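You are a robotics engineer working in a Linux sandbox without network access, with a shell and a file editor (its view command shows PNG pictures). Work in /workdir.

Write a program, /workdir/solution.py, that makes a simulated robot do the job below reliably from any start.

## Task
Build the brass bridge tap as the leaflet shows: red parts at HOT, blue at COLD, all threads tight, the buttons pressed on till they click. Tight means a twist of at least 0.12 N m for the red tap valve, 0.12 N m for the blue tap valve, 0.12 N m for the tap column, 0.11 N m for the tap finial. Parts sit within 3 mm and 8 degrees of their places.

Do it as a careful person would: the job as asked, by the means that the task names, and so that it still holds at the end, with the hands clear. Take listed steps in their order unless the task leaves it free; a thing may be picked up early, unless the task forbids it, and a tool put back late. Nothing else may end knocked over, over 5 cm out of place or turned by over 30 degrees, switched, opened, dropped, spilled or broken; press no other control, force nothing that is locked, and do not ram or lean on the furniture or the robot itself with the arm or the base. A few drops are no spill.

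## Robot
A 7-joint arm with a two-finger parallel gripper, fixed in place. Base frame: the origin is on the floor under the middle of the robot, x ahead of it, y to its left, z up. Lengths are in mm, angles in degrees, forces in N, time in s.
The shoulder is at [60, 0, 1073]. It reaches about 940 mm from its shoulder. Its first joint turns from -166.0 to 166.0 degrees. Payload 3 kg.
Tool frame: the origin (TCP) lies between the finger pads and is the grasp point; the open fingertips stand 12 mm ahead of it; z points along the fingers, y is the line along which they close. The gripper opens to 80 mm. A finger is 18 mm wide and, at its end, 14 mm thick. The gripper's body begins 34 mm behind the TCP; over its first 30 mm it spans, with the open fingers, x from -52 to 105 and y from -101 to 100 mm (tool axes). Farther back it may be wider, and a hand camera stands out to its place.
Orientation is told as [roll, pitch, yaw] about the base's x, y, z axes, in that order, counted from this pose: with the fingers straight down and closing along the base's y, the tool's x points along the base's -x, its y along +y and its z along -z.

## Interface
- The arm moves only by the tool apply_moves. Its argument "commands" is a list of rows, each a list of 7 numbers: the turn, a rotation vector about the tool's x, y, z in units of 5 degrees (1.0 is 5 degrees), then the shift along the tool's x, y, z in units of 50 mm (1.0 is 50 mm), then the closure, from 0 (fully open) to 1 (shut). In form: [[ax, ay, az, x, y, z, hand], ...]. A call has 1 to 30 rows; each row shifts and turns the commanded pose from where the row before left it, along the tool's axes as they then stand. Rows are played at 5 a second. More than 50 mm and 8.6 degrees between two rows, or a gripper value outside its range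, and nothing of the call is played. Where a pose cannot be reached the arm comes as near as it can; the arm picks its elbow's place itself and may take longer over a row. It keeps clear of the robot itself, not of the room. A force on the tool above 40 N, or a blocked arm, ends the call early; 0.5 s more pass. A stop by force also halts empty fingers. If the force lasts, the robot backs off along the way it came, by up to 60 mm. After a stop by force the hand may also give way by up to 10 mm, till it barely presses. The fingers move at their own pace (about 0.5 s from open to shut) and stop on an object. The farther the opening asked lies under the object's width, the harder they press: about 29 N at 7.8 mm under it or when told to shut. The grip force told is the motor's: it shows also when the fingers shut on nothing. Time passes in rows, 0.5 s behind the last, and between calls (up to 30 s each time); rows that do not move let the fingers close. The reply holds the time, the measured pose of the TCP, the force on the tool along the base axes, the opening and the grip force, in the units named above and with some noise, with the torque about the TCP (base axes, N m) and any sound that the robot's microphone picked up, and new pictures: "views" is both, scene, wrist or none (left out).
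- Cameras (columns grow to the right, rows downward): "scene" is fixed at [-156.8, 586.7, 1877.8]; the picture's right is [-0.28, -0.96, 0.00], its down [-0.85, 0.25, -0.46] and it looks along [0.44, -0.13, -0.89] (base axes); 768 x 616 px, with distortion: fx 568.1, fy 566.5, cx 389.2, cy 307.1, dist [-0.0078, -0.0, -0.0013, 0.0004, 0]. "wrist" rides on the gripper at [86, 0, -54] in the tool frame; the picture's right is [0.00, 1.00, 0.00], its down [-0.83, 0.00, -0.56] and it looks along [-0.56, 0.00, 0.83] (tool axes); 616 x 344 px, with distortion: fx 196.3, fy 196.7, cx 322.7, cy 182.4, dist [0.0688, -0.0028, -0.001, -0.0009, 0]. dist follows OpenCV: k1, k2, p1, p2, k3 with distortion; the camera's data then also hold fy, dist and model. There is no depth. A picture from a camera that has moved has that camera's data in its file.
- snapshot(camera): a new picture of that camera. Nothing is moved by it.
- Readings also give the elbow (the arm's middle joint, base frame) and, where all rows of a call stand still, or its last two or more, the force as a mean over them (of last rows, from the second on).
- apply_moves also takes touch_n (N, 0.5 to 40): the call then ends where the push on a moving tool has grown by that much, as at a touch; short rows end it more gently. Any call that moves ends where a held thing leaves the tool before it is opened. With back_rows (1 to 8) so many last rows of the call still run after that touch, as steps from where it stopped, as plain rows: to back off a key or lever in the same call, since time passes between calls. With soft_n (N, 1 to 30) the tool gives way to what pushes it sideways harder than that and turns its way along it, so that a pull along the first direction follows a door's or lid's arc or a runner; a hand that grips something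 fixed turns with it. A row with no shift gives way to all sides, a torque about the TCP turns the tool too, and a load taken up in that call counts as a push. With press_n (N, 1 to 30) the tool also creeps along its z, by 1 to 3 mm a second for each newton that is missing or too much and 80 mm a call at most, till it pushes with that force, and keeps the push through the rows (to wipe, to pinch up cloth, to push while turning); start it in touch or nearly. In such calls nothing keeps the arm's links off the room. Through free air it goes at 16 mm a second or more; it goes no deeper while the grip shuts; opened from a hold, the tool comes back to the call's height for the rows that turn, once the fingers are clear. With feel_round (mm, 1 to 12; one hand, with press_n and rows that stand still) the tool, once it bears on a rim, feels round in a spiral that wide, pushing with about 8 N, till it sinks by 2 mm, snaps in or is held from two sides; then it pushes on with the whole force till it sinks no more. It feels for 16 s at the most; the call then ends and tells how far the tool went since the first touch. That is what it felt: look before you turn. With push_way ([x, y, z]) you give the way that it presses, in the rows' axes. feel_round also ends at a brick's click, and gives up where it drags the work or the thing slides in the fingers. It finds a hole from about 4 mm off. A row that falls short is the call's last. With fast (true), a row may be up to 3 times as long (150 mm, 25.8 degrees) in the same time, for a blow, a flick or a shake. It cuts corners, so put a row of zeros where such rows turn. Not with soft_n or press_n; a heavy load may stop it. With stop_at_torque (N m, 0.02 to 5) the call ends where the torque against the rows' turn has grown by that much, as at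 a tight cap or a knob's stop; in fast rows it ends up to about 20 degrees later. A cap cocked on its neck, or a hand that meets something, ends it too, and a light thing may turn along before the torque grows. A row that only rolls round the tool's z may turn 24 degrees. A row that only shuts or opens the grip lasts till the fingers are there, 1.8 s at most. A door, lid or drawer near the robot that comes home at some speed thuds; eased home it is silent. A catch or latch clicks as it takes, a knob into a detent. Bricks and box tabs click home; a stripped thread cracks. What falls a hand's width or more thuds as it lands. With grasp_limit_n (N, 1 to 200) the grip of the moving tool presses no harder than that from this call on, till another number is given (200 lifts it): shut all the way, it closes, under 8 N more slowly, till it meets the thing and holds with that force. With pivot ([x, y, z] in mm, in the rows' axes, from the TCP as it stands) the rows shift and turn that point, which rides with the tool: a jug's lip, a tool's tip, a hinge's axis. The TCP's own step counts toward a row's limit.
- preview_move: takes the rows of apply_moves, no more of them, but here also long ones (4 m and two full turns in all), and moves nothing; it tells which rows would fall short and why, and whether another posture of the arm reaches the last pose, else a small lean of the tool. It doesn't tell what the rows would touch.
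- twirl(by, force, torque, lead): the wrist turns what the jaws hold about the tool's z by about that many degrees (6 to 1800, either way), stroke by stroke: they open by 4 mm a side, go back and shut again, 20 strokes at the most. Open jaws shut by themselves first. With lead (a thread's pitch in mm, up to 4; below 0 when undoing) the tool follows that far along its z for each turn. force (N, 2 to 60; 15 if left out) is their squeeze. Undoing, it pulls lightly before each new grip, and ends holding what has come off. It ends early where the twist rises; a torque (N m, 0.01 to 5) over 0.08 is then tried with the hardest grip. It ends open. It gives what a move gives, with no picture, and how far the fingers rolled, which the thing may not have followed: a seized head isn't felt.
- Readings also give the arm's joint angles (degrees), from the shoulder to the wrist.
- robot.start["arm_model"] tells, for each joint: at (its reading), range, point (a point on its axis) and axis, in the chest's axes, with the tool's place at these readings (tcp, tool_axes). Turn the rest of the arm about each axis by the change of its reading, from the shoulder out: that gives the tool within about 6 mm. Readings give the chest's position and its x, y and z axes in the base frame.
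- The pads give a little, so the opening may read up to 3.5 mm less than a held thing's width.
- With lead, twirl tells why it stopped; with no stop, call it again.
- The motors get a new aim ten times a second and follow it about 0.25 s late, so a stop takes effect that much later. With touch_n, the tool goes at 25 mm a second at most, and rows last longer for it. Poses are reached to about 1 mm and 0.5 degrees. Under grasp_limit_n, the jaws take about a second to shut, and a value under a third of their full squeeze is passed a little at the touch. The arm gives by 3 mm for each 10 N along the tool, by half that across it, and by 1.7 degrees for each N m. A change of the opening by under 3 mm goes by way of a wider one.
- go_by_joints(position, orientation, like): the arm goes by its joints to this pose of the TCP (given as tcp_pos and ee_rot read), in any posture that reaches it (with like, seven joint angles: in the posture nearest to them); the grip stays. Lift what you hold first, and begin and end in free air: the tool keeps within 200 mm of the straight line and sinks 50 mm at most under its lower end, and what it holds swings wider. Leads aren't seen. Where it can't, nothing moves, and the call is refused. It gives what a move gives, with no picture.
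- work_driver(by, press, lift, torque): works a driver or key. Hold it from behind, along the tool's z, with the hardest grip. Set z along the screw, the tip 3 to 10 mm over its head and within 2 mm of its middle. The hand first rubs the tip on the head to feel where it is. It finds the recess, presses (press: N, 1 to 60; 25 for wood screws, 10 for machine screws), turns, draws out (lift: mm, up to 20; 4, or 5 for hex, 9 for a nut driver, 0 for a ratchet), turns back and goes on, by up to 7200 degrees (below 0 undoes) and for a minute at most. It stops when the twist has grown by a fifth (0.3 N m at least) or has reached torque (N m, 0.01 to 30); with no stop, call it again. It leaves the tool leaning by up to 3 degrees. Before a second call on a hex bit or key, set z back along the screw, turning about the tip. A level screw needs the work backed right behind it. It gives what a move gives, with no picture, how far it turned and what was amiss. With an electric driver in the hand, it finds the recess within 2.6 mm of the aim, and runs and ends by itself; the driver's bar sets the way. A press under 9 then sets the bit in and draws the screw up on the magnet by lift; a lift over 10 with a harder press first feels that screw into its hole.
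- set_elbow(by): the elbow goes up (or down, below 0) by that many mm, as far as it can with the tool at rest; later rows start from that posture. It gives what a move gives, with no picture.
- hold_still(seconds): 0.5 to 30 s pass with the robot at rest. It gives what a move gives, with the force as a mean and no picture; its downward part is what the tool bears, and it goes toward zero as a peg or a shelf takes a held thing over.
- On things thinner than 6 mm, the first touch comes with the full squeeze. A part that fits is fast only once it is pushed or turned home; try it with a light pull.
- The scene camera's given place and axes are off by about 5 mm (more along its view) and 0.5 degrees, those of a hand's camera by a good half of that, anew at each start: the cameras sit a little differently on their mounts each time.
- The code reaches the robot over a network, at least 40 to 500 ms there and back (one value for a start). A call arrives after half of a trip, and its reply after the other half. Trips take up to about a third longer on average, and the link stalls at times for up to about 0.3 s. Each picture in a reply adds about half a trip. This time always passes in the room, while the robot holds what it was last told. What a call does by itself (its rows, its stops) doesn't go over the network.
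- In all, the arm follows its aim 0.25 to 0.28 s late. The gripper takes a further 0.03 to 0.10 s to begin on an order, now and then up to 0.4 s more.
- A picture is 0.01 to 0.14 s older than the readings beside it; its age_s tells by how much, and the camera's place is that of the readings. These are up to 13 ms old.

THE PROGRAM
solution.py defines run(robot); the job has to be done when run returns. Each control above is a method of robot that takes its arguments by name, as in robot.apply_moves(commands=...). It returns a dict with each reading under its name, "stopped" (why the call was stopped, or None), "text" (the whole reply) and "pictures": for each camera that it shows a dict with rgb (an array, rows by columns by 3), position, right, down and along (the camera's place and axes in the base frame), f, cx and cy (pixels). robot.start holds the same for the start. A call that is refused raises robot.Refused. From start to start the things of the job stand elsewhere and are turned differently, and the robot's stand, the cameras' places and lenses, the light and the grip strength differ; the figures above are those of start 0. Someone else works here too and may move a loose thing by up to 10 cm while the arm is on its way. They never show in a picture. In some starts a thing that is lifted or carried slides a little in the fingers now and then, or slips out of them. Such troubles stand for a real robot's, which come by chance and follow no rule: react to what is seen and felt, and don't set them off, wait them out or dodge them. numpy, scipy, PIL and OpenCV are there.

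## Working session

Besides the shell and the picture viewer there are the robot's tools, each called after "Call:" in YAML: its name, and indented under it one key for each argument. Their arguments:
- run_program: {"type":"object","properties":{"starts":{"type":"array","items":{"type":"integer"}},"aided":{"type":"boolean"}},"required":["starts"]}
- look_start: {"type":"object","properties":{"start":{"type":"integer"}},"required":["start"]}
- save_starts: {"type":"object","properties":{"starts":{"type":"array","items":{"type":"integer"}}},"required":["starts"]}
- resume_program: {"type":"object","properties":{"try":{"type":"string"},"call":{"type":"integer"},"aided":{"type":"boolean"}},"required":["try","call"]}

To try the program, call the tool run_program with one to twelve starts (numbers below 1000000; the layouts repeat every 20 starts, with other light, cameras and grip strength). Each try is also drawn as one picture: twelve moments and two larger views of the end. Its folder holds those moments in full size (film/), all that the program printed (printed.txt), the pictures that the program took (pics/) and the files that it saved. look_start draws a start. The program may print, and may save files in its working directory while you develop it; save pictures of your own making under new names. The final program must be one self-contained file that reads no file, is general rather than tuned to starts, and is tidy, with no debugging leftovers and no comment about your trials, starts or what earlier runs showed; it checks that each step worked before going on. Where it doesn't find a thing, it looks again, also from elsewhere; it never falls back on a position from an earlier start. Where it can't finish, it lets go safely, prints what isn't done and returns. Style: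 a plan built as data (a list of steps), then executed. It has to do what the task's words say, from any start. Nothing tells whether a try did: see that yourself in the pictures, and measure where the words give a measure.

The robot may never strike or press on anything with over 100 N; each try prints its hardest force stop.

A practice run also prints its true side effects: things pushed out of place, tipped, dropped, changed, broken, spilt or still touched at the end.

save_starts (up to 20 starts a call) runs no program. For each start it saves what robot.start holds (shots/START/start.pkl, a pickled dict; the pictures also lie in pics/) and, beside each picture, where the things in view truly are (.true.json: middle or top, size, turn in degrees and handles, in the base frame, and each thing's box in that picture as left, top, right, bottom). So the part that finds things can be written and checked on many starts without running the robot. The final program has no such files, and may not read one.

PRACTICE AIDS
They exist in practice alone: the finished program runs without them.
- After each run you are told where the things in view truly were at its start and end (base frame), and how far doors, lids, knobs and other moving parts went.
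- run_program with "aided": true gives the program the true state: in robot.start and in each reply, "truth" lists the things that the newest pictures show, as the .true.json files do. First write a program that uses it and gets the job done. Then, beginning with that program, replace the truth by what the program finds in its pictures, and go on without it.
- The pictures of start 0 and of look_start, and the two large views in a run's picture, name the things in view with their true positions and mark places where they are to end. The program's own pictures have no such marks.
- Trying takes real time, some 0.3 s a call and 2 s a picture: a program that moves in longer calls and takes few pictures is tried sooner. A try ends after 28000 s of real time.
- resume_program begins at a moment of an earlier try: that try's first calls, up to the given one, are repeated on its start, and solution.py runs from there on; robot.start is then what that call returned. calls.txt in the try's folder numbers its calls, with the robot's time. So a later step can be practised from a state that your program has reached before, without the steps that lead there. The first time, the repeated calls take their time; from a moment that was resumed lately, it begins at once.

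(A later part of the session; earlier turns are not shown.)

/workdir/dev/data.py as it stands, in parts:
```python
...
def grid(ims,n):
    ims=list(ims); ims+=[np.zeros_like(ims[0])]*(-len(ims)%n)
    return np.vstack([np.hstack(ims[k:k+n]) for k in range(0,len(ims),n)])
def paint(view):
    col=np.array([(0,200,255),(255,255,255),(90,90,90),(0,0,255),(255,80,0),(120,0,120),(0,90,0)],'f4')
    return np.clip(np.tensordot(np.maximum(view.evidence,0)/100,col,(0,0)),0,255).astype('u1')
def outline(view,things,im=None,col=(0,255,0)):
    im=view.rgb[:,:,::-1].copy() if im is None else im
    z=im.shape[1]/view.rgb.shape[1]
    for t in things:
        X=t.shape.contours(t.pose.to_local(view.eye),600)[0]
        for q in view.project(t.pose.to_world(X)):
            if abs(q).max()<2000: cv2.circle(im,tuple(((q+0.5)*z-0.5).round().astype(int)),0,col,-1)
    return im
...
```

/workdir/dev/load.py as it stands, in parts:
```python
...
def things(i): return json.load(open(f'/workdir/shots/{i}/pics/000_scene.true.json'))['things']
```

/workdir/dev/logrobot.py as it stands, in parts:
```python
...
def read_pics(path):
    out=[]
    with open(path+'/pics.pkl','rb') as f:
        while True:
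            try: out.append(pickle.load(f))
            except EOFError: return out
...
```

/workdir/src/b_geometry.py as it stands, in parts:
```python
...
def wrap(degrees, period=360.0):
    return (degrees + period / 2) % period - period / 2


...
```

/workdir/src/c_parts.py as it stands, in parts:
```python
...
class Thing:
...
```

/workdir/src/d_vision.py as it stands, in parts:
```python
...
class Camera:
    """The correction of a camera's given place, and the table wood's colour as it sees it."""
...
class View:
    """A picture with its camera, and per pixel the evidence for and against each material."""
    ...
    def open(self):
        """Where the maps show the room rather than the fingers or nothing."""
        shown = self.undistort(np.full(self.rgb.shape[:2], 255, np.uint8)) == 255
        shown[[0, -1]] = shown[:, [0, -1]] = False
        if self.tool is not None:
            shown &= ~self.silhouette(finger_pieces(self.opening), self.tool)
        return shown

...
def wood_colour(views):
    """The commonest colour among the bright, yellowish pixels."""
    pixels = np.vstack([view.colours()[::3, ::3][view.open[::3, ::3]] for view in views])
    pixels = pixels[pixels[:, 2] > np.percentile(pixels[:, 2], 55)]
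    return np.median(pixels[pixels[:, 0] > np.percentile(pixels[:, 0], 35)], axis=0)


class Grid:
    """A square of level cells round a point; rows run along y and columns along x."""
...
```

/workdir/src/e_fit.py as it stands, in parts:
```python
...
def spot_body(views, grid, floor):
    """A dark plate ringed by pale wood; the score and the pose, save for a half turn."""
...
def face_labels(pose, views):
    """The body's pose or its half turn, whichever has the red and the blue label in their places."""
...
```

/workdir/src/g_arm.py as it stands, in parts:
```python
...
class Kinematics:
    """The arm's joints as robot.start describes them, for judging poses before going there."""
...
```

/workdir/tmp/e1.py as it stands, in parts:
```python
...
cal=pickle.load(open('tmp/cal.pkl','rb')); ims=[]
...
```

```bash
cd /workdir; cat src/e_fit.py
```

```text
# ---------------------------------------------------------------- fitting shapes to pictures

SLIDE = np.eye(6)[:, :2]
SLIDE_AND_SPIN = np.eye(6)[:, [0, 1, 5]]
UPRIGHT = np.eye(6)[:, [0, 1, 2, 5]]
FREE = np.eye(6)


@dataclass
class Edges:
    """Contour points of a thing in a view, and how many pixels off the picture's edges lie."""
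    points: np.ndarray
    normals: np.ndarray
    scale: np.ndarray
    offset: np.ndarray
    strength: np.ndarray


def measure_edges(thing, view, reach, others=()):
    shape, pose = thing.shape, thing.pose
    points, normals, _, _ = shape.contours(pose.to_local(view.eye), int(np.clip(shape.radius * 9, 200, 700)))
    points, normals = pose.to_world(points), normals @ pose.R.T
    pixels = view.project(points)
    keep = view.shows(points) & np.all((pixels > reach + 3) & (pixels < view.size - reach - 4), axis=1)
    for other in others:
        if other is not thing:
            keep[keep] = ~other.shape.blocks(other.pose.to_local(points[keep] + normals[keep] * 0.5),
                                             other.pose.to_local(view.eye))
    if not keep.any():
        return None
    points, normals, pixels = points[keep], normals[keep], pixels[keep]
    outward = view.project(points + normals) - pixels
    across = unit(outward)[:, None]
    steps = np.arange(-reach - 1, reach + 1.01, 0.5)
    line = pixels[:, None] + steps[:, None] * across
    profile = sum(np.sqrt(cv2.remap(view.rgb, (line + side * across[..., ::-1] * (1, -1)).astype(np.float32),
                                    None, cv2.INTER_LINEAR), dtype=np.float32) for side in (-1, 0, 1)) / 3
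    slope = profile[:, 2:] - profile[:, :-2]
    grey = slope.mean(-1, keepdims=True)
    contrast = np.sqrt(grey[..., 0] ** 2 + 6 * ((slope - grey) ** 2).sum(-1))
    steps = steps[1:-1]
    best = np.clip((contrast * np.exp(-0.5 * (steps / reach) ** 2)).argmax(1), 1, len(steps) - 2)
    before, peak, after = (contrast[np.arange(len(best)), best + k] for k in (-1, 0, 1))
    offset = steps[best] + 0.5 * np.clip(0.5 * (before - after) / np.minimum(before - 2 * peak + after, -1e-6), -1, 1)
    strength = np.clip(peak / 0.8, 0, 1) ** 2 * (peak >= before) * (peak >= after)
    return Edges(points, normals, np.linalg.norm(outward, axis=1), offset, strength)


def fit_edges(things, views, freedoms, reaches=(3, 2, 2, 1.5, 1.5), others=(), camera=None):
    """Moves the things as one, in the ways given, till their contours lie on the pictures' edges.

    With a camera, its mount is corrected along with them. Tells the share of contours that match.
    """
    count = freedoms.shape[1]
    match = 0.0
    for reach in reaches:
        centre = things[0].centre
        rows, offsets, strengths = [], [], []
        for thing, view in itertools.product(things, views):
            edges = measure_edges(thing, view, reach, [*things, *others])
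            if edges is None:
                continue
            levers = np.radians(np.cross(edges.points - centre, edges.normals))
            row = np.hstack([edges.normals, levers]) @ freedoms
            if camera is not None:
                levers = np.radians(np.cross(edges.points - view.eye, edges.normals))
                row = np.hstack([row, -edges.normals @ view.pose.R, -levers @ view.pose.R])
            rows.append(row * edges.scale[:, None])
            offsets.append(edges.offset)
            strengths.append(edges.strength)
        if not rows:
            return 0.0
        rows, offsets, strengths = np.vstack(rows), np.concatenate(offsets), np.concatenate(strengths)
        match = np.mean(strengths * np.exp(-offsets ** 2))
        weighted = rows.T * strengths / (1 + (3 * offsets / reach) ** 2)
        step = np.linalg.solve(weighted @ rows + 0.05 * np.eye(rows.shape[1]), weighted @ offsets)
        motion = freedoms @ step[:count]
        for thing in things:
            thing.pose = thing.pose.turned(turns(motion[3:]), centre).moved(motion[:3])
        if camera is not None:
            camera.mount = camera.mount @ Pose(step[-6:-3], turns(step[-3:]))
    return match


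class Witnesses:
    """The views that show a place best, for scoring what may stand there."""

    def __init__(self, views, place, most=5):
        ring = place + vec((0, 0, 0), (9, 0, 0), (-9, 0, 0), (0, 9, 0), (0, -9, 0))
        weights = np.array([view.shows(ring).mean() / np.linalg.norm(view.eye - place) for view in views])
        order = [i for i in np.argsort(-weights)[:most] if weights[i] > 0]
        self.views = [views[i] for i in order]
        self.weights = weights[order] / max(weights[order].sum(), 1e-9)
        self.place = place

    def areas(self, shape, positions, rotations):
        """For each pose, the area in mm2 that agrees less that which does not, and all in view."""
        points, materials, shown = shape.patches
        rotations = np.asarray(rotations, np.float32)
        placed = points @ rotations.transpose(0, 2, 1) + np.asarray(positions, np.float32)[:, None]
        net, whole = np.zeros(len(placed)), np.zeros(len(placed))
        for view, weight in zip(self.views, self.weights):
            area = shown[np.argmax((view.eye - self.place) @ rotations @ SIGHT_LINES.T, axis=1)]
            cells = view.cells(placed)
            net += weight / 100 * dot(area, view.evidence.ravel()[cells + materials * view.open.size])
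            whole += weight * dot(area, view.open.ravel()[cells])
        return net, whole

    def agreement(self, thing):
        """From -1 to 1, how well the visible part of a thing has the colours that it should."""
        net, whole = self.areas(thing.shape, [thing.pose.p], [thing.pose.R])
        return net[0] / max(whole[0], 40.0)

    def climb(self, shape, pose, floor, spread=1.0, rounds=7, freedoms=FREE):
        """Improves a pose by trying ever closer ones round it; gives its score and the pose."""
        noise = np.random.default_rng(0).standard_normal((rounds, 24, freedoms.shape[1])) @ freedoms.T
        sizes = vec(3.5, 3.5, 3.5, *[min(14, 260 / shape.radius)] * 3) * spread
        centre, R = pose.to_world(shape.centre), pose.R
        for number, draws in enumerate(noise):
            steps = np.vstack([np.zeros(6), draws, -draws]) * sizes * 0.78 ** number
            rotations = turns(steps[:, 3:]) @ R
            positions = centre + steps[:, :3] - rotations @ shape.centre
            sunk = floor - positions[:, 2] - (rotations[:, 2] @ shape.patches[0].T).min(1)
            scores = self.areas(shape, positions, rotations)[0] - 15 * np.maximum(sunk - 1, 0)
            step = steps[np.argsort(-scores)[:6]].mean(0)
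            centre, R = centre + step[:3], turns(step[3:]) @ R
        pose = Pose(centre - R @ shape.centre, R)
        return self.areas(shape, [pose.p], [R])[0][0], pose


def attitudes(kind):
    """Rotations that cover the ways in which a part can stand, lean or lie."""
    if kind is SPOUT:
        tips = [turn(vec(0, 1, 0), 7)] + [turn(vec(1, 0, 0), roll) for roll in (-100, -75, 75, 100)]
        return np.array([rot_z(yaw) @ tip for tip in tips for yaw in range(0, 360, 8)])
    if kind.shape.radius > 30 and not kind.flips:
        tilts, step = (0, 88, 102), 10
    else:
        tilts, step = ((0, 30, 55, 90) if kind.flips else (0, 35, 70, 100, 130, 180)), 30
    spins = range(0, 90, 18) if kind is HANDLE else (0,)
    return np.array([turn(level(way), tilt) @ rot_z(spin) for tilt in tilts for spin in spins
                     for way in (range(0, 360, step) if tilt % 180 else (0,))])


def guesses(kind, witnesses, floor, count):
    """The best few clearly different poses of a part at the witnesses' place, with their scores."""
    rotations = attitudes(kind)
    positions = witnesses.place - rotations[:, :, 2] * kind.anchor
    clearance = positions[:, 2] + (rotations[:, 2] @ kind.shape.patches[0].T).min(1) - floor
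    options = [positions + UP * (support - clearance)[:, None] for support in (0, 12, 22)]
    positions, rotations = np.vstack(options), np.tile(rotations, (3, 1, 1))
    scores = witnesses.areas(kind.shape, positions, rotations)[0]
    chosen = []
    for i in np.argsort(-scores):
        pose = Pose(positions[i], rotations[i])
        differ = (pose.angle_to if kind is SPOUT else lambda other: angle_between(pose.axis, other.axis))
        if all(differ(other) > 50 for _, other in chosen):
            chosen.append((scores[i], pose))
            if len(chosen) == count:
                break
    return chosen


def match_pattern(grid, layers, patterns, reach, yaws):
    """Best level placement of a pattern: one function of its own x and y for each layer."""
    steps = np.arange(-round(reach / grid.cell), round(reach / grid.cell) + 1) * grid.cell
    east, north = np.meshgrid(steps, steps)
    best = (-np.inf, None, None)
    for yaw in yaws:
        c, s = level(yaw)[:2]
        kernels = [pattern(c * east + s * north, c * north - s * east).astype(np.float32) for pattern in patterns]
        scores = sum(cv2.filter2D(layer, -1, kernel, borderType=cv2.BORDER_CONSTANT)
                     for layer, kernel in zip(layers, kernels)) / sum(np.abs(k).sum() for k in kernels)
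        cell = np.unravel_index(scores.argmax(), scores.shape)
        if scores[cell] > best[0]:
            best = (scores[cell], grid.place(*cell), yaw)
    return best


def outside(x, y, length, width):
    """How far points lie outside a rectangle; negative inside."""
    return np.maximum(np.abs(x) - length / 2, np.abs(y) - width / 2)


def spot_body(views, grid, floor):
    """A dark plate ringed by pale wood; the score and the pose, save for a half turn."""
    layers, _ = grid.mosaic(views, floor + BASE_SIZE[2], lambda view: view.evidence[[WALNUT]] / 100)
    plate = lambda x, y: (outside(x, y, *BASE_SIZE[:2]) < 0) - 1.0 * (np.abs(outside(x, y, *BASE_SIZE[:2]) - 22) < 14)
    walnut = np.where(layers[0] == 0, 0.15, (layers[0] + 1) / 2).astype(np.float32)
    score, place, yaw = match_pattern(grid, [walnut], [plate], 190, range(0, 180, 5))
    return score, Pose((*place, floor), rot_z(yaw))


def face_labels(pose, views):
    """The body's pose or its half turn, whichever has the red and the blue label in their places."""
    patch = np.array(list(itertools.product(range(-24, 25, 4), range(-8, 9, 4), [0])))

    def labels(candidate):
        return sum(np.maximum(view.evidence[colour].ravel()[view.cells(candidate.to_world(patch + place))], 0).sum()
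                   for colour, place in ((RED, LABEL_PLACE * (-1, 1, 1)), (BLUE, LABEL_PLACE)) for view in views)
    return max(pose, pose @ Pose(R=rot_z(180)), key=labels)


def spot_leaflet(views, grid, floor, robot_place):
    """Its lower edge is a strip of paper with wood in front of it and beside it."""
    layers, _ = grid.mosaic(views, floor + 3, lambda view: view.evidence[[WHITE, WOOD]] / 100)
    paper = lambda x, y: 1.5 * (outside(x, y - 15, LEAFLET_WIDTH, 30) < 0)
    wood = lambda x, y: (1.0 * (outside(x, y + 12, LEAFLET_WIDTH, 24) < 0)
                         + 4.0 * (outside(np.abs(x) - LEAFLET_WIDTH / 2 - 22, y, 40, 16) < 0) - paper(x, y))
    away = round(heading(vec(*grid.place(grid.count / 2, grid.count / 2), 0) - robot_place)) - 90
    score, place, yaw = match_pattern(grid, layers, [paper, wood], 260, range(away - 60, away + 61, 3))
    return score, Pose((*place, floor), rot_z(yaw))


def spot_board(views, grid, floor, size):
    """A board's top is lighter than the shadow along its foot."""
    def rims(view):
        light = view.colours()[..., 0]
        return [np.clip(light - cv2.GaussianBlur(light, (0, 0), 4), -0.1, 0.05) * 10]
    layers, _ = grid.mosaic(views, floor + size[2] - 2, rims)
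    band = lambda x, y: (1.0 * (np.abs(outside(x, y, *size[:2]) + 5) < 3)
                         - (np.abs(outside(x, y, *size[:2]) - 2) < 3))
    score, place, yaw = match_pattern(grid, layers, [band], np.hypot(*size[:2]) / 2 + 8, np.arange(0, 180, 2.5))
    return score, Pose((*place, floor), rot_z(yaw))


def spot_colours(views, grid, floor, colours):
    """Places over the table at which the views agree on a colour, strongest first."""
    heights = (6, 14, 24, 34, 46)
    volume = np.array([grid.mosaic(views, floor + height, lambda view: view.evidence[colours] / 100, 2.0)[0]
                       for height in heights])
    volume = ndimage.gaussian_filter(volume, (0, 0, 3.5 / grid.cell, 3.5 / grid.cell))
    seeds = []
    for colour, layers in zip(colours, volume.swapaxes(0, 1)):
        best = layers.max(0)
        least = 0.2 if colour == BRASS else -0.1
        peaks = (best == ndimage.maximum_filter(best, int(22 / grid.cell))) & (best > least)
        peaks &= best - ndimage.minimum_filter(best, int(30 / grid.cell)) > 0.5
        for row, column in np.argwhere(peaks):
            z = floor + heights[layers[:, row, column].argmax()]
            seeds.append((best[row, column], colour, vec(*grid.place(row, column), z)))
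    return [seed[1:] for seed in sorted(seeds, key=lambda seed: -seed[0])]
```

```bash
cd /workdir; cat src/g_arm.py; cat dev/load.py dev/data.py dev/logrobot.py dev/show.py dev/tr.sh; cat solution.py | tail -80
```

```text
# ---------------------------------------------------------------- the arm

DOWNWARD = np.diag([-1.0, 1.0, -1.0])
OPEN_WIDE = 80.0


def tool_axes(yaw, lean=0.0):
    """Fingers down, turned by yaw; a positive lean swings them away from the camera's side."""
    return rot_z(yaw) @ turn(vec(0, 1, 0), -lean) @ DOWNWARD


class Kinematics:
    """The arm's joints as robot.start describes them, for judging poses before going there."""

    def __init__(self, start):
        model = start["arm_model"]
        chest = Pose(start["chest position"], np.array(start["chest axes"]).T)
        self.rest = np.array(model["at"], float)
        self.limits = np.array(model["range"], float)
        self.points = chest.to_world(model["point"])
        self.axes = unit(np.array(model["axis"]) @ chest.R.T)
        self.tool = chest @ Pose(model["tcp"], np.array(model["tool_axes"]).T)
        self.shoulder = self.points[0]

    def bearing(self, point):
        return heading(point - self.shoulder)

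    def distance(self, point):
        return np.linalg.norm((point - self.shoulder)[..., :2], axis=-1)

    def lean_and_twist(self, pose):
        """Splits a tool pose into a lean (rotation vector) and the wrist's twist from outward."""
        lean = swing(-UP, pose.axis)
        yaw = heading(-(lean.T @ pose.R[:, 0]))
        return Rotation.from_matrix(lean).as_rotvec(), wrap(yaw - self.bearing(pose.p) - 45) + 45

    def between(self, a, b, shares):
        """Poses on the straight way from a to b, with the wrist kept off its end stop."""
        (lean_a, twist_a), (lean_b, twist_b) = self.lean_and_twist(a), self.lean_and_twist(b)
        yaw_a = self.bearing(a.p) + twist_a
        yaw_b = self.bearing(a.p) + wrap(self.bearing(b.p) - self.bearing(a.p)) + twist_b
        leans = Rotation.from_rotvec([lean_a + (lean_b - lean_a) * s for s in shares]).as_matrix()
        return [Pose(a.p + (b.p - a.p) * s, lean @ rot_z(yaw_a + (yaw_b - yaw_a) * s) @ DOWNWARD)
                for s, lean in zip(shares, leans)]

    def span(self, a, b):
        """Length in mm and turn in degrees of the way from a to b."""
        poses = self.between(a, b, np.linspace(0, 1, 5))
        return np.linalg.norm(b.p - a.p), sum(p.angle_to(q) for p, q in zip(poses[:-1], poses[1:]))

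    def forward(self, joints):
        R = np.tile(np.eye(3), (len(joints), 1, 1))
        shift = np.zeros((len(joints), 3))
        points, axes = [], []
        for point, axis, angles in zip(self.points, self.axes, (joints - self.rest).T):
            points.append(R @ point + shift)
            axes.append(R @ axis)
            R = R @ Rotation.from_rotvec(angles[:, None] * axis, degrees=True).as_matrix()
            shift = points[-1] - R @ point
        return R @ self.tool.p + shift, R @ self.tool.R, np.stack(points, 1), np.stack(axes, 1)

    def solve(self, poses):
        """Spare travel in degrees of the tightest joint (elbow up), and the joints' places."""
        want_p, want_R = np.array([p.p for p in poses]), np.array([p.R for p in poses])
        joints = np.array([(self.bearing(p.p), 15, 0, 95, 0, 70, -self.lean_and_twist(p)[1]) for p in poses])
        moving = [0, 1, 3, 4, 5, 6]
        for _ in range(22):
            p, R, points, axes = self.forward(joints)
            twist = Rotation.from_matrix(want_R @ R.transpose(0, 2, 1)).as_rotvec()
            error = np.hstack([want_p - p, twist * 300])
            jacobian = np.dstack([np.cross(axes, p[:, None] - points), axes * 300])[:, moving]
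            normal = jacobian @ jacobian.transpose(0, 2, 1) + 100 * np.eye(6)
            step = np.degrees(np.linalg.solve(normal, jacobian @ error[..., None]))[..., 0]
            joints[:, moving] += step / np.maximum(np.abs(step).max(1, keepdims=True) / 20, 1)
            joints[:, 3] = np.maximum(joints[:, 3], STRETCHED_ELBOW)
        spare = np.minimum(joints - self.limits[:, 0], self.limits[:, 1] - joints)
        spare[:, 3] = np.minimum(spare[:, 3], joints[:, 3] - STRETCHED_ELBOW)
        spare[:, 5] = np.minimum(spare[:, 5], joints[:, 5])
        return np.where(np.linalg.norm(error, axis=1) < 2, spare.min(1), -1.0), points


STRETCHED_ELBOW = 28.0


class Arm:
    """Moves the tool along poses and keeps the newest readings."""

    def __init__(self, robot):
        self.robot = robot
        self.kinematics = Kinematics(robot.start)
        self.mount = Pose()
        self._take(robot.start)
        self.aim = self.pose
        self.closure = float(np.clip(1 - self.opening / OPEN_WIDE, 0, 1))

    def _take(self, reply):
        self.reply = reply
        turned = Rotation.from_euler("xyz", reply["ee_rot"], degrees=True).as_matrix()
        self.pose = Pose(reply["tcp_pos"], turned @ DOWNWARD)
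        self.opening = reply["gripper_width"]
        self.force = np.array(reply.get("mean force", reply["force"]), float)

    def call(self, name, **arguments):
        """Runs one of the robot's own routines, after which it aims at where it stands."""
        self._take(getattr(self.robot, name)(**arguments))
        self.aim = self.pose
        if name == "twirl":
            self.closure = float(np.clip(1 - self.opening / OPEN_WIDE, 0, 1))

    def play(self, poses, rest=0, **options):
        """Sends one row a pose and then resting rows; tells whether all of them were played."""
        poses = list(poses)
        poses += [poses[-1] if poses else self.aim] * rest
        for first in range(0, len(poses), 30):
            rows = []
            for pose in poses[first:first + 30]:
                step = self.aim.inverse() @ pose
                spin = Rotation.from_matrix(step.R).as_rotvec(degrees=True)
                rows.append(np.round([*spin / 5, *step.p / 50, self.closure], 6).tolist())
                self.aim = pose
            self._take(self.robot.apply_moves(commands=rows, **options))
            complete = not self.reply["stopped"] and "out of reach" not in self.reply["text"]
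            if not complete or "press_n" in options or "soft_n" in options:
                self.aim = self.pose
            if not complete:
                return False
        return True

    def go(self, *waypoints, pace=42.0, rest=0, **options):
        """Goes through the waypoints at pace mm a row at most, easing into each of them."""
        poses, last = [], self.aim
        for waypoint in waypoints:
            length, angle = self.kinematics.span(last, waypoint)
            rows = max(length / pace, angle / 7.0, 1e-3)
            eased = rows > 1.5
            count = int(np.ceil(rows + eased))
            strides = np.ones(count)
            if eased:
                strides[[0, -1]] = 0.5
            poses += self.kinematics.between(last, waypoint, np.cumsum(strides) / strides.sum())
            last = waypoint
        return self.play(poses, rest, **options)

    def settle(self, goal, within=0.4, tries=4):
        """Corrects what the joints' friction has left of a move; tells the remaining error."""
        for attempt in range(tries + 1):
            error = np.linalg.norm((goal.p - self.pose.p) * (1, 1, 0.5))
            if attempt == tries or (error < within and self.pose.angle_to(goal) < 0.5):
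                break
            self.aim = self.pose
            self.play([goal], rest=1)
        return error

    def grip(self, width, **options):
        self.closure = float(np.clip(1 - width / OPEN_WIDE, 0, 1))
        self.play([], rest=2, **options)

    def look(self, camera="wrist"):
        picture = self.robot.snapshot(camera=camera)["pictures"][camera]
        if camera == "wrist":
            return View(picture, self.mount, self.pose, self.opening)
        return View(picture, Pose())
import glob, pickle, json, time, sys
def _load(g, upto='z'):
    for f in sorted(glob.glob('/workdir/src/*.py')):
        if f.split('/')[-1][0] <= upto:
            exec(compile(open(f).read(), f, 'exec'), g)
_load(globals())
def things(i): return json.load(open(f'/workdir/shots/{i}/pics/000_scene.true.json'))['things']
import sys; sys.path.insert(0,'/workdir/dev')
from load import *
from logrobot import read_pics
np.set_printoptions(suppress=True,linewidth=200)
NAMES={'bridge tap body':BODY,'valve seat':SEAT,'valve cover':COVER,'cross handle':HANDLE,'spout seal':SEAL,'swan spout':SPOUT,'red tap valve':RED_VALVE,'blue tap valve':BLUE_VALVE,
 'red tap button':RED_BUTTON,'blue tap button':BLUE_BUTTON,'tap column':COLUMN,'tap finial':FINIAL,'parts block':BLOCK,'parts board':BOARD,'leaflet':LEAFLET}
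def tool_of(rd): return Pose(rd['tcp_pos'],Rotation.from_euler('xyz',rd['ee_rot'],degrees=True).as_matrix()@DOWNWARD)
def view_of(p,cam): return View(p['pictures']['wrist'],cam,tool_of(p['reading']),p['reading']['gripper_width'])
def survey_views(n,cam): return [view_of(p,cam) for p in read_pics(f'/workdir/runs/011_start{n}')[:13]]
def grid(ims,n):
    ims=list(ims); ims+=[np.zeros_like(ims[0])]*(-len(ims)%n)
    return np.vstack([np.hstack(ims[k:k+n]) for k in range(0,len(ims),n)])
def paint(view):
    col=np.array([(0,200,255),(255,255,255),(90,90,90),(0,0,255),(255,80,0),(120,0,120),(0,90,0)],'f4')
    return np.clip(np.tensordot(np.maximum(view.evidence,0)/100,col,(0,0)),0,255).astype('u1')
def outline(view,things,im=None,col=(0,255,0)):
    im=view.rgb[:,:,::-1].copy() if im is None else im
    z=im.shape[1]/view.rgb.shape[1]
    for t in things:
        X=t.shape.contours(t.pose.to_local(view.eye),600)[0]
        for q in view.project(t.pose.to_world(X)):
            if abs(q).max()<2000: cv2.circle(im,tuple(((q+0.5)*z-0.5).round().astype(int)),0,col,-1)
    return im
def crop(view,things,centre,w=90,size=250,draw=True):
    d=unit(centre-view.eye); ex=unit(np.cross(d,UP+1e-3)); ey=np.cross(d,ex); D=np.linalg.norm(centre-view.eye)
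    a,b=np.meshgrid(*[(np.arange(size)-size/2)*w/size]*2)
    im=cv2.remap(view.rgb,view.project(centre+a[...,None]*ex+b[...,None]*ey).astype('f4'),None,cv2.INTER_CUBIC)[:,:,::-1].copy()
    for t in things if draw else []:
        X=t.pose.to_world(t.shape.contours(t.pose.to_local(view.eye),500)[0])-view.eye
        for q in np.stack([X@ex,X@ey],1)/(X@d)[:,None]*D*size/w+size/2: cv2.circle(im,tuple(q.round().astype(int)),0,(0,255,0),-1)
    return im
import pickle, time, numpy as np
STD=('time','tcp_pos','ee_rot','force:','ft_torque','gripper_width','finger_force','joint angles','elbow','chest','joints allow','truth','stops so far')
class Logged:
    """Practice only: writes every call to trace.txt and keeps the pictures."""
    def __init__(s,robot,keep=True):
        s.robot=robot; s.start=robot.start; s.Refused=robot.Refused; s.f=open('trace.txt','w',buffering=1); s.n=0; s.last=robot.start; s.truth={}
        s.pics=open('pics.pkl','wb') if keep else None; s.tag=''; s.t0=time.time(); s.seen=robot.start.get('truth')
    def say(s,*a): print('#',*a,file=s.f)
    def __getattr__(s,name):
        def call(**kw):
            r=getattr(s.robot,name)(**kw); s.n+=1
            if r.get('truth'): s.seen=r['truth']
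            opts={k:(v if k!='commands' else len(v)) for k,v in kw.items()}
            if 'tcp_pos' in r:
                s.last=r; extra=[l for l in r['text'].split('\n') if not l.startswith(STD)]
                print(s.n,name[:6],*(f'{k[:5]}={v}' for k,v in opts.items()),f"t={r['time']} p={r['tcp_pos']} r={r['ee_rot']} F={r['force']} T={r['ft_torque']} w={r['gripper_width']} g={r['finger_force']}".replace(', ',','),*extra,file=s.f)
            else: print(s.n,name,opts,r['text'][:200] if name!='snapshot' else '',file=s.f)
            if s.pics and r.get('pictures'):
                pickle.dump(dict(n=s.n,tag=s.tag,pictures=r['pictures'],truth=r.get('truth'),reading={k:v for k,v in s.last.items() if k not in('pictures','truth')}),s.pics); s.pics.flush()
            return r
        return call
def read_pics(path):
    out=[]
    with open(path+'/pics.pkl','rb') as f:
        while True:
            try: out.append(pickle.load(f))
            except EOFError: return out
def which(robot):
    for i in range(20):
        s=pickle.load(open(f'/workdir/shots/{i}/start.pkl','rb'))
        if np.linalg.norm(np.array(s['tcp_pos'])-robot.start['tcp_pos'])<3: return i
import sys; sys.path.insert(0,'/workdir/dev')
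import cv2, numpy as np
from logrobot import read_pics
def grid(ims,n):
    ims=list(ims); ims+=[np.zeros_like(ims[0])]*(-len(ims)%n)
    return np.vstack([np.hstack(ims[k:k+n]) for k in range(0,len(ims),n)])
P=read_pics(sys.argv[1]); ns=[int(x) for x in sys.argv[2].split(',')] if sys.argv[2]!='all' else [p['n'] for p in P]
crop=[int(x) for x in sys.argv[3].split(',')] if len(sys.argv)>3 else [0,0,616,344]; z=float(sys.argv[4]) if len(sys.argv)>4 else 1
ims=[]
for p in P:
    if p['n'] in ns and 'wrist' in p['pictures']:
        im=p['pictures']['wrist']['rgb'][crop[1]:crop[3],crop[0]:crop[2],::-1]
        im=cv2.resize(im,None,fx=z,fy=z,interpolation=cv2.INTER_CUBIC); cv2.putText(im,f"{p['n']} {p['tag']}",(3,14),0,0.5,(0,255,255),1); ims.append(im)
cv2.imwrite('/workdir/tmp/a.png',grid(ims,max(1,1500//ims[0].shape[1])))
#!/bin/bash
grep -E "^#|twirl|touch|stopped|heard|grasp|reach" $1/trace.txt | grep -v "settle [01]\.[0-9]*$" | sed 's/the force on the tool changed by as much as was asked.*got/TOUCH/; s/apply_ comma/n/' | cut -c1-${2:-280}
import sys; sys.path.insert(0,'/workdir/dev')
from mech import *
CAM=vec(86,0,-54)
def leaning(k,point,twist,out):
    b=k.bearing(point); return turn(np.cross(level(b),UP),out)@tool_axes(b+twist)
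def hull_test(m):
    a=m.a; Z=915.7
    for lean,roll in [(0,0),(-20,0),(-35,0),(-50,0),(-62,0),(-75,0),(15,0),(25,0),(35,0),(50,0),(0,20),(0,35),(0,-20),(0,-35)]:
        yaw={-1:180,0:70,1:0}[int(np.sign(lean))]-20
        if roll<0: yaw=-110+5
        R=tool_axes(yaw,lean)@turn(vec(1,0,0),roll)
        if roll and (R[:,2]@level(-20))<0: R=tool_axes(yaw+180,lean)@turn(vec(1,0,0),roll)
        c=vec(-40,0,-34) if lean<0 else vec(100,0,-40) if lean>0 else vec(0,100*np.sign((R.T@-UP)[1]),-34)*(roll!=0)
        p=vec(490,-235,0)-(R@c)*(1,1,0)
        box=np.array(list(itertools.product((-52,105),(-101,101),(-34,-70)))+[(0,0,18)])
        p[2]=Z-(box@R.T)[:,2].min()+8
        a.closure=1.0
        a.go(Pose((*p[:2],1090),R)); ok=a.go(Pose(p,R),rest=2)
        if ok: a.go(a.aim.moved((0,0,-60)),pace=3,touch_n=3)
        m.say('hull',lean,roll,ok,'down in tool',(a.pose.R.T@-UP).round(3),'height',round(a.pose.p[2]-Z,1),a.reply['stopped'])
        if lean in(-50,35): m.r.snapshot(camera='scene')
        a.aim=a.pose; a.go(Pose((*a.aim.p[:2],1090),a.aim.R))
def run(robot):
    lay=min(range(20),key=lambda i:min([np.linalg.norm(np.array(t['centre'])-things(i)[0]['centre']) for t in robot.start['truth'] if 'body' in t['name']]+[1e3]))
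    m=M(robot,lay); a=m.a; k=m.k; m.say('layout',lay)
    pickle.dump(robot.start,open('start.pkl','wb'))
    B=vec(*m.th[0]['centre'][:2],994); b0=k.bearing(B); T=903.7
    def at(eye,R): return Pose(eye-R@CAM,R)
    if a.pose.p[2]<1170: a.go(Pose((*a.pose.p[:2],1170),a.pose.R))
    ring=lambda r,d:k.shoulder*(1,1,0)+level(b0+d)*r+UP*(T+345)
    for d in (-44,-22,0,22,44):
        e=ring(470,d); a.go(at(e,leaning(k,e,0,-18)),rest=2); m.look('near')
    for d in (36,12,-12,-36):
        e=ring(660,d); a.go(at(e,leaning(k,e,175,25)),rest=2); m.look('far')
    for twist in (170,90,0,-80):
        for out in (0,10,20,30):
            R=leaning(k,B,twist,out); g=at(B-R@unit(vec(-0.4,0,0.9))*195,R)
            if k.solve([g])[0][0]>6: break
        a.go(g,rest=2); m.look('body')
    if lay==7: hull_test(m)
```

```bash
cd /workdir; python - <<'E'
import sys; sys.path.insert(0,'dev')
from data import *
for t in things(0): print({k:v for k,v in t.items() if k!='box'})
P=read_pics('runs/011_start20')
print(len(P),[p['tag'] for p in P]); print(P[0]['truth'][:3]); print(P[0]['pictures']['wrist'].keys())
s=pickle.load(open('runs/011_start20/start.pkl','rb')); print(s.keys()); print(s['text'])
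c=pickle.load(open('tmp/cal.pkl','rb')); print(c)
E
cat tmp/e1.py
```

```text
{'name': 'bridge tap body', 'centre': [494.0, 591.0, 949.0], 'size': [270.0, 110.0, 90.0], 'yaw': -28.0, 'tilt': 0, 'foot_top_z': [904.0, 994.0]}
{'name': 'valve seat', 'centre': [435.0, 472.0, 910.0], 'size': [18.0, 18.0, 12.0], 'yaw': -123.0, 'tilt': 0, 'foot_top_z': [904.0, 916.0]}
{'name': 'valve cover', 'centre': [404.0, 411.0, 917.0], 'size': [36.0, 36.0, 27.0], 'yaw': -165.0, 'tilt': 0, 'foot_top_z': [904.0, 931.0]}
{'name': 'cross handle', 'centre': [589.0, 236.0, 924.0], 'size': [57.0, 57.0, 16.0], 'yaw': -13.0, 'tilt': 0, 'foot_top_z': [916.0, 932.0]}
{'name': 'valve seat', 'centre': [186.0, 654.0, 928.0], 'size': [18.0, 18.0, 12.0], 'yaw': 85.0, 'tilt': 0, 'foot_top_z': [922.0, 934.0]}
{'name': 'valve cover', 'centre': [426.0, 338.0, 917.0], 'size': [36.0, 36.0, 27.0], 'yaw': 180.0, 'tilt': 0, 'foot_top_z': [904.0, 931.0]}
{'name': 'cross handle', 'centre': [694.0, 124.0, 912.0], 'size': [57.0, 57.0, 16.0], 'yaw': -112.0, 'tilt': 0, 'foot_top_z': [904.0, 920.0]}
{'name': 'spout seal', 'centre': [501.0, 329.0, 920.0], 'size': [28.0, 28.0, 9.0], 'yaw': -23.0, 'tilt': 0, 'foot_top_z': [916.0, 925.0]}
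{'name': 'swan spout', 'centre': [661.0, 364.0, 948.0], 'size': [35.0, 173.0, 70.0], 'yaw': 45.0, 'tilt': 4, 'foot_top_z': [907.0, 988.0]}
{'name': 'spout seal', 'centre': [598.0, 355.0, 920.0], 'size': [28.0, 28.0, 9.0], 'yaw': -83.0, 'tilt': 0, 'foot_top_z': [916.0, 925.0]}
{'name': 'red tap valve', 'centre': [351.0, 477.0, 933.0], 'size': [22.0, 25.0, 58.0], 'yaw': 7.0, 'tilt': 0, 'foot_top_z': [904.0, 962.0]}
{'name': 'red tap button', 'centre': [318.0, 669.0, 930.0], 'size': [22.0, 22.0, 16.0], 'yaw': -117.0, 'tilt': 0, 'foot_top_z': [922.0, 938.0]}
{'name': 'blue tap valve', 'centre': [71.0, 733.0, 933.0], 'size': [22.0, 25.0, 58.0], 'yaw': -80.0, 'tilt': 0, 'foot_top_z': [904.0, 962.0]}
{'name': 'blue tap button', 'centre': [245.0, 556.0, 912.0], 'size': [22.0, 22.0, 16.0], 'yaw': -4.0, 'tilt': 0, 'foot_top_z': [904.0, 920.0]}
{'name': 'tap column', 'centre': [404.0, 778.0, 968.0], 'size': [33.0, 33.0, 128.0], 'yaw': -138.0, 'tilt': 0, 'foot_top_z': [904.0, 1032.0]}
{'name': 'tap finial', 'centre': [260.0, 842.0, 921.0], 'size': [26.0, 26.0, 35.0], 'yaw': -107.0, 'tilt': 0, 'foot_top_z': [904.0, 939.0]}
13 ['near', 'near', 'near', 'near', 'near', 'far', 'far', 'far', 'far', 'body', 'body', 'body', 'body']
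[{'name': 'bridge tap body', 'centre': [494.0, 590.0, 949.0], 'size': [270.0, 110.0, 90.0], 'yaw': -28.0, 'tilt': 0, 'foot_top_z': [904.0, 994.0]}, {'name': 'valve seat', 'centre': [435.0, 472.0, 910.0], 'size': [18.0, 18.0, 12.0], 'yaw': -123.0, 'tilt': 0, 'foot_top_z': [904.0, 916.0]}, {'name': 'valve cover', 'centre': [404.0, 411.0, 917.0], 'size': [36.0, 36.0, 27.0], 'yaw': -165.0, 'tilt': 0, 'foot_top_z': [904.0, 931.0]}]
dict_keys(['position', 'right', 'down', 'along', 'f', 'cx', 'cy', 'fy', 'dist', 'model', 'age_s', 'rgb'])
dict_keys(['stopped', 'text', 'time', 'tcp_pos', 'ee_rot', 'force', 'ft_torque', 'gripper_width', 'finger_force', 'joint angles', 'elbow', 'chest position', 'chest axes', 'truth', 'pictures', 'arm_model'])
time: 0.0
tcp_pos: [494.4, 236.7, 1188.3]
ee_rot: [0.0, 0.0, 0.0]
force: [-0.2, -0.8, -0.4]
ft_torque: [0.03, 0.01, -0.03]
gripper_width: 80.2
finger_force: 0.0
joint angles: [28.0, -12.2, 0.5, 114.9, 0.1, 77.3, 28.5]
elbow: [72.2, 7.5, 1401.0]
chest position: [-0.1, -0.0, 1073.1]
chest axes: [[1.0, 0.0, 0.0], [0.0, 1.0, 0.0], [0.0, 0.0, 1.0]]
{20: {'mount': (array([-0.38319562,  2.26600882, -2.37514572]), array([[ 0.99997803, -0.00460918,  0.00476346],
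       [ 0.0046281 ,  0.99998142, -0.00396779],
       [-0.00474508,  0.00398975,  0.99998078]])), 'body': (array([493.67897358, 591.44826073, 904.29337415]), array([[ 0.88266718,  0.46999857,  0.        ],
       [-0.46999857,  0.88266718,  0.        ],
       [ 0.        ,  0.        ,  1.        ]])), 'furn': {}}, 21: {'mount': (array([ 2.60342741, -0.75856285, -1.34780017]), array([[ 0.99998095, -0.00467529, -0.00402941],
       [ 0.00465671,  0.99997854, -0.00460762],
       [ 0.00405087,  0.00458877,  0.99998127]])), 'body': (array([233.6859086 , 545.14357878, 904.66438322]), array([[ 0.70742461,  0.70678881,  0.        ],
       [-0.70678881,  0.70742461,  0.        ],
       [ 0.        ,  0.        ,  1.        ]])), 'furn': {}}, 23: {'mount': (array([-1.01697238,  0.9729099 ,  0.76310786]), array([[ 0.99998615,  0.00368075,  0.00376295],
       [-0.00368609,  0.99999221,  0.00141493],
       [-0.00375771, -0.00142878,  0.99999192]])), 'body': (array([579.32338198, 115.99517712, 904.65214881]), array([[-0.98958705, -0.14393568,  0.        ],
       [ 0.14393568, -0.98958705,  0.        ],
       [ 0.        ,  0.        ,  1.        ]])), 'furn': {}}, 24: {'mount': (array([-2.25537689,  0.42868842,  5.7852524 ]), array([[ 0.99999512,  0.00040709,  0.00309858],
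       [-0.00042822,  0.99997665,  0.00682089],
       [-0.00309573, -0.00682218,  0.99997194]])), 'body': (array([358.03110138, 533.54077215, 902.75617948]), array([[ 0.59821493,  0.8013357 ,  0.        ],
       [-0.8013357 ,  0.59821493,  0.        ],
       [ 0.        ,  0.        ,  1.        ]])), 'furn': {}}, 25: {'mount': (array([-3.01801082,  0.95667946, -0.41137152]), array([[ 0.99999352, -0.00285114, -0.00219864],
       [ 0.00284646,  0.99999369, -0.00212654],
       [ 0.00220468,  0.00212027,  0.99999532]])), 'body': (array([583.97232603, 184.73479604, 904.15833344]), array([[ 0.77768661,  0.62865216,  0.        ],
       [-0.62865216,  0.77768661,  0.        ],
       [ 0.        ,  0.        ,  1.        ]])), 'furn': {}}, 26: {'mount': (array([ 3.43382233,  2.17698223, -1.01726203]), array([[ 0.99999876,  0.00063827,  0.00143627],
       [-0.00063541,  0.99999782, -0.00199007],
       [-0.00143753,  0.00198915,  0.99999699]])), 'body': (array([413.07476828, 583.57118321, 905.1239015 ]), array([[ 0.43552557,  0.90017636,  0.        ],
       [-0.90017636,  0.43552557,  0.        ],
       [ 0.        ,  0.        ,  1.        ]])), 'furn': {}}, 27: {'mount': (array([3.84908653, 0.96143917, 3.35107523]), array([[ 0.99998812, -0.00487494, -0.00002532],
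       [ 0.004875  ,  0.99997669,  0.00477977],
       [ 0.00000202, -0.00477984,  0.99998858]])), 'body': (array([617.48311919, 141.21136968, 900.66069837]), array([[ 0.07456602, -0.99721608,  0.        ],
       [ 0.99721608,  0.07456602,  0.        ],
       [ 0.        ,  0.        ,  1.        ]])), 'furn': {}}, 28: {'mount': (array([ 1.30152747,  1.34091354, -2.50795754]), array([[ 0.99999944, -0.00010654,  0.00105549],
       [ 0.00011342,  0.99997876, -0.00651642],
       [-0.00105477,  0.00651654,  0.99997821]])), 'body': (array([650.49003025, 270.72873376, 905.25782073]), array([[-0.00012873,  0.99999999,  0.        ],
       [-0.99999999, -0.00012873,  0.        ],
       [ 0.        ,  0.        ,  1.        ]])), 'furn': {}}, 30: {'mount': (array([ 0.18945143, -1.13157971, -2.44368485]), array([[ 0.99999801, -0.00087731, -0.00179449],
       [ 0.00087687,  0.99999959, -0.00024435],
       [ 0.0017947 ,  0.00024277,  0.99999836]])), 'body': (array([249.55678729, 584.57931729, 904.52594838]), array([[ 0.6049698 ,  0.79624842,  0.        ],
       [-0.79624842,  0.6049698 ,  0.        ],
       [ 0.        ,  0.        ,  1.        ]])), 'furn': {}}, 31: {'mount': (array([0.98505315, 1.73856349, 3.52946427]), array([[ 0.99999996, -0.00020128,  0.00020275],
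       [ 0.00020162,  0.99999859, -0.00166418],
       [-0.00020241,  0.00166422,  0.99999859]])), 'body': (array([ 646.74724682, -356.78851029,  904.72654712]), array([[-0.65714469,  0.75376446,  0.        ],
       [-0.75376446, -0.65714469,  0.        ],
       [ 0.        ,  0.        ,  1.        ]])), 'furn': {}}}
import time; t0=time.time()
import sys; sys.path.insert(0,'/workdir/dev')
from data import *
print('load',time.time()-t0); t0=time.time()
for k in PARTS: k.shape.patches
print('patches',time.time()-t0)
cal=pickle.load(open('tmp/cal.pkl','rb')); ims=[]
for n,i in ((27,1),(31,8),(25,2),(21,11)):
    cam=Camera(Pose(*cal[n]['mount'])); vs=survey_views(n,cam); cam.wood=wood_colour(vs); print(cam.wood)
    t0=time.time(); vs[i].evidence; print(time.time()-t0)
    ims+=[vs[i].undistort(vs[i].rgb)[:,:,::-1]*np.where(vs[i].open,1,0.5)[...,None],paint(vs[i])]
cv2.imwrite('tmp/a.png',grid(ims,2).astype('u1'))
import resource; print(resource.getrusage(0).ru_maxrss/1e3)
```

View /workdir/start0/pics/000_scene.png

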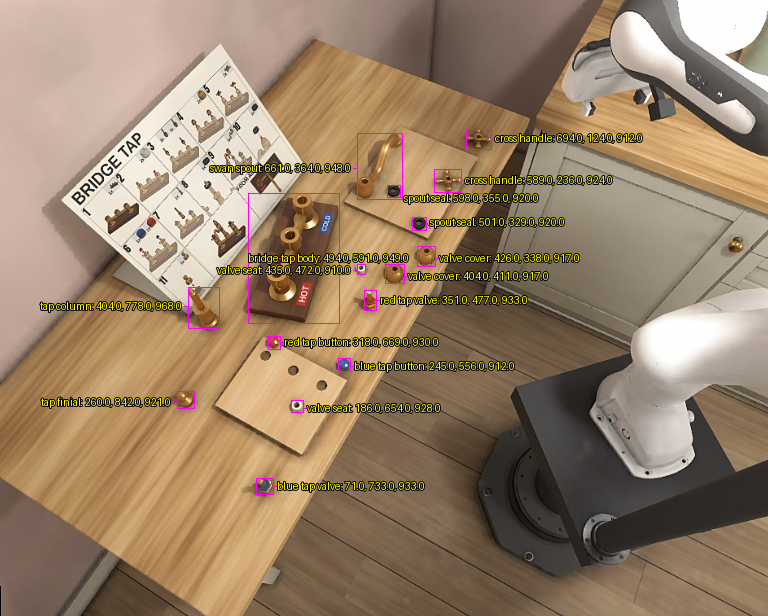

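```bash
cd /workdir; cat > tmp/f1.py <<'E'
import sys; sys.path.insert(0,'/workdir/dev')
from data import *
ims=[]
for i in range(20):
    s=pickle.load(open(f'shots/{i}/start.pkl','rb'))
    t0=time.time()
    v=View(s['pictures']['scene'],Camera())
    k=Kinematics(s)
    g=Grid(k.shoulder,900,5.0)
    sc,p=spot_body([v],g,900.)
    p=face_labels(p,[v])
    b=[t for t in things(i) if 'body' in t['name']]
    e=(p.p[:2]-b[0]['centre'][:2]).round() if b else None
    print(i,round(sc,3),e,round(wrap(p.yaw-b[0]['yaw'])) if b else None,round(time.time()-t0,1),wood_colour([v]).round(2))
    im=outline(v,[Thing(BODY,p)])
    ims.append(cv2.resize(np.hstack([im,paint(v)]),None,fx=0.25,fy=0.25,interpolation=cv2.INTER_AREA))
cv2.imwrite('tmp/a.png',grid(ims,4))
E
python tmp/f1.py
```

```text
0 0.305 [-9.  4.] -2 1.1 [4.97 0.23 0.39]
1 0.271 [ -3. -10.] 0 1.1 [4.99 0.25 0.44]
2 0.292 [ 2. -3.] 1 0.9 [4.87 0.23 0.37]
3 0.299 [15.  4.] -2 0.9 [4.86 0.21 0.4 ]
4 0.319 [-18.  -4.] -2 0.9 [4.84 0.21 0.36]
5 0.294 [-4. -9.] -1 1.0 [4.95 0.19 0.35]
6 0.318 [-9. -4.] -1 1.1 [4.88 0.26 0.42]
7 0.326 [-12. -16.] -6 0.9 [4.85 0.26 0.4 ]
8 0.282 [  5. -15.] -5 1.1 [4.88 0.26 0.46]
9 0.291 [1. 4.] 2 1.1 [4.85 0.16 0.33]
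10 0.288 [-0.  5.] -2 0.8 [4.97 0.18 0.29]
11 0.278 [-7. -7.] 1 0.9 [4.92 0.21 0.35]
12 0.279 [1. 3.] 2 0.8 [5.03 0.21 0.36]
13 0.288 [-20.   5.] 5 0.9 [4.74 0.15 0.29]
14 0.295 [15. -2.] -1 0.9 [4.91 0.28 0.44]
15 0.277 [-0.  1.] 0 0.9 [4.84 0.19 0.29]
16 0.326 [-17.  -6.] -5 0.9 [4.8  0.2  0.33]
17 0.33 [-16.  -7.] -5 0.8 [4.86 0.26 0.36]
18 0.363 [-23.  -8.] 6 1.0 [4.89 0.15 0.28]
19 0.317 [-1. -5.] 1 0.9 [4.7  0.27 0.39]
```

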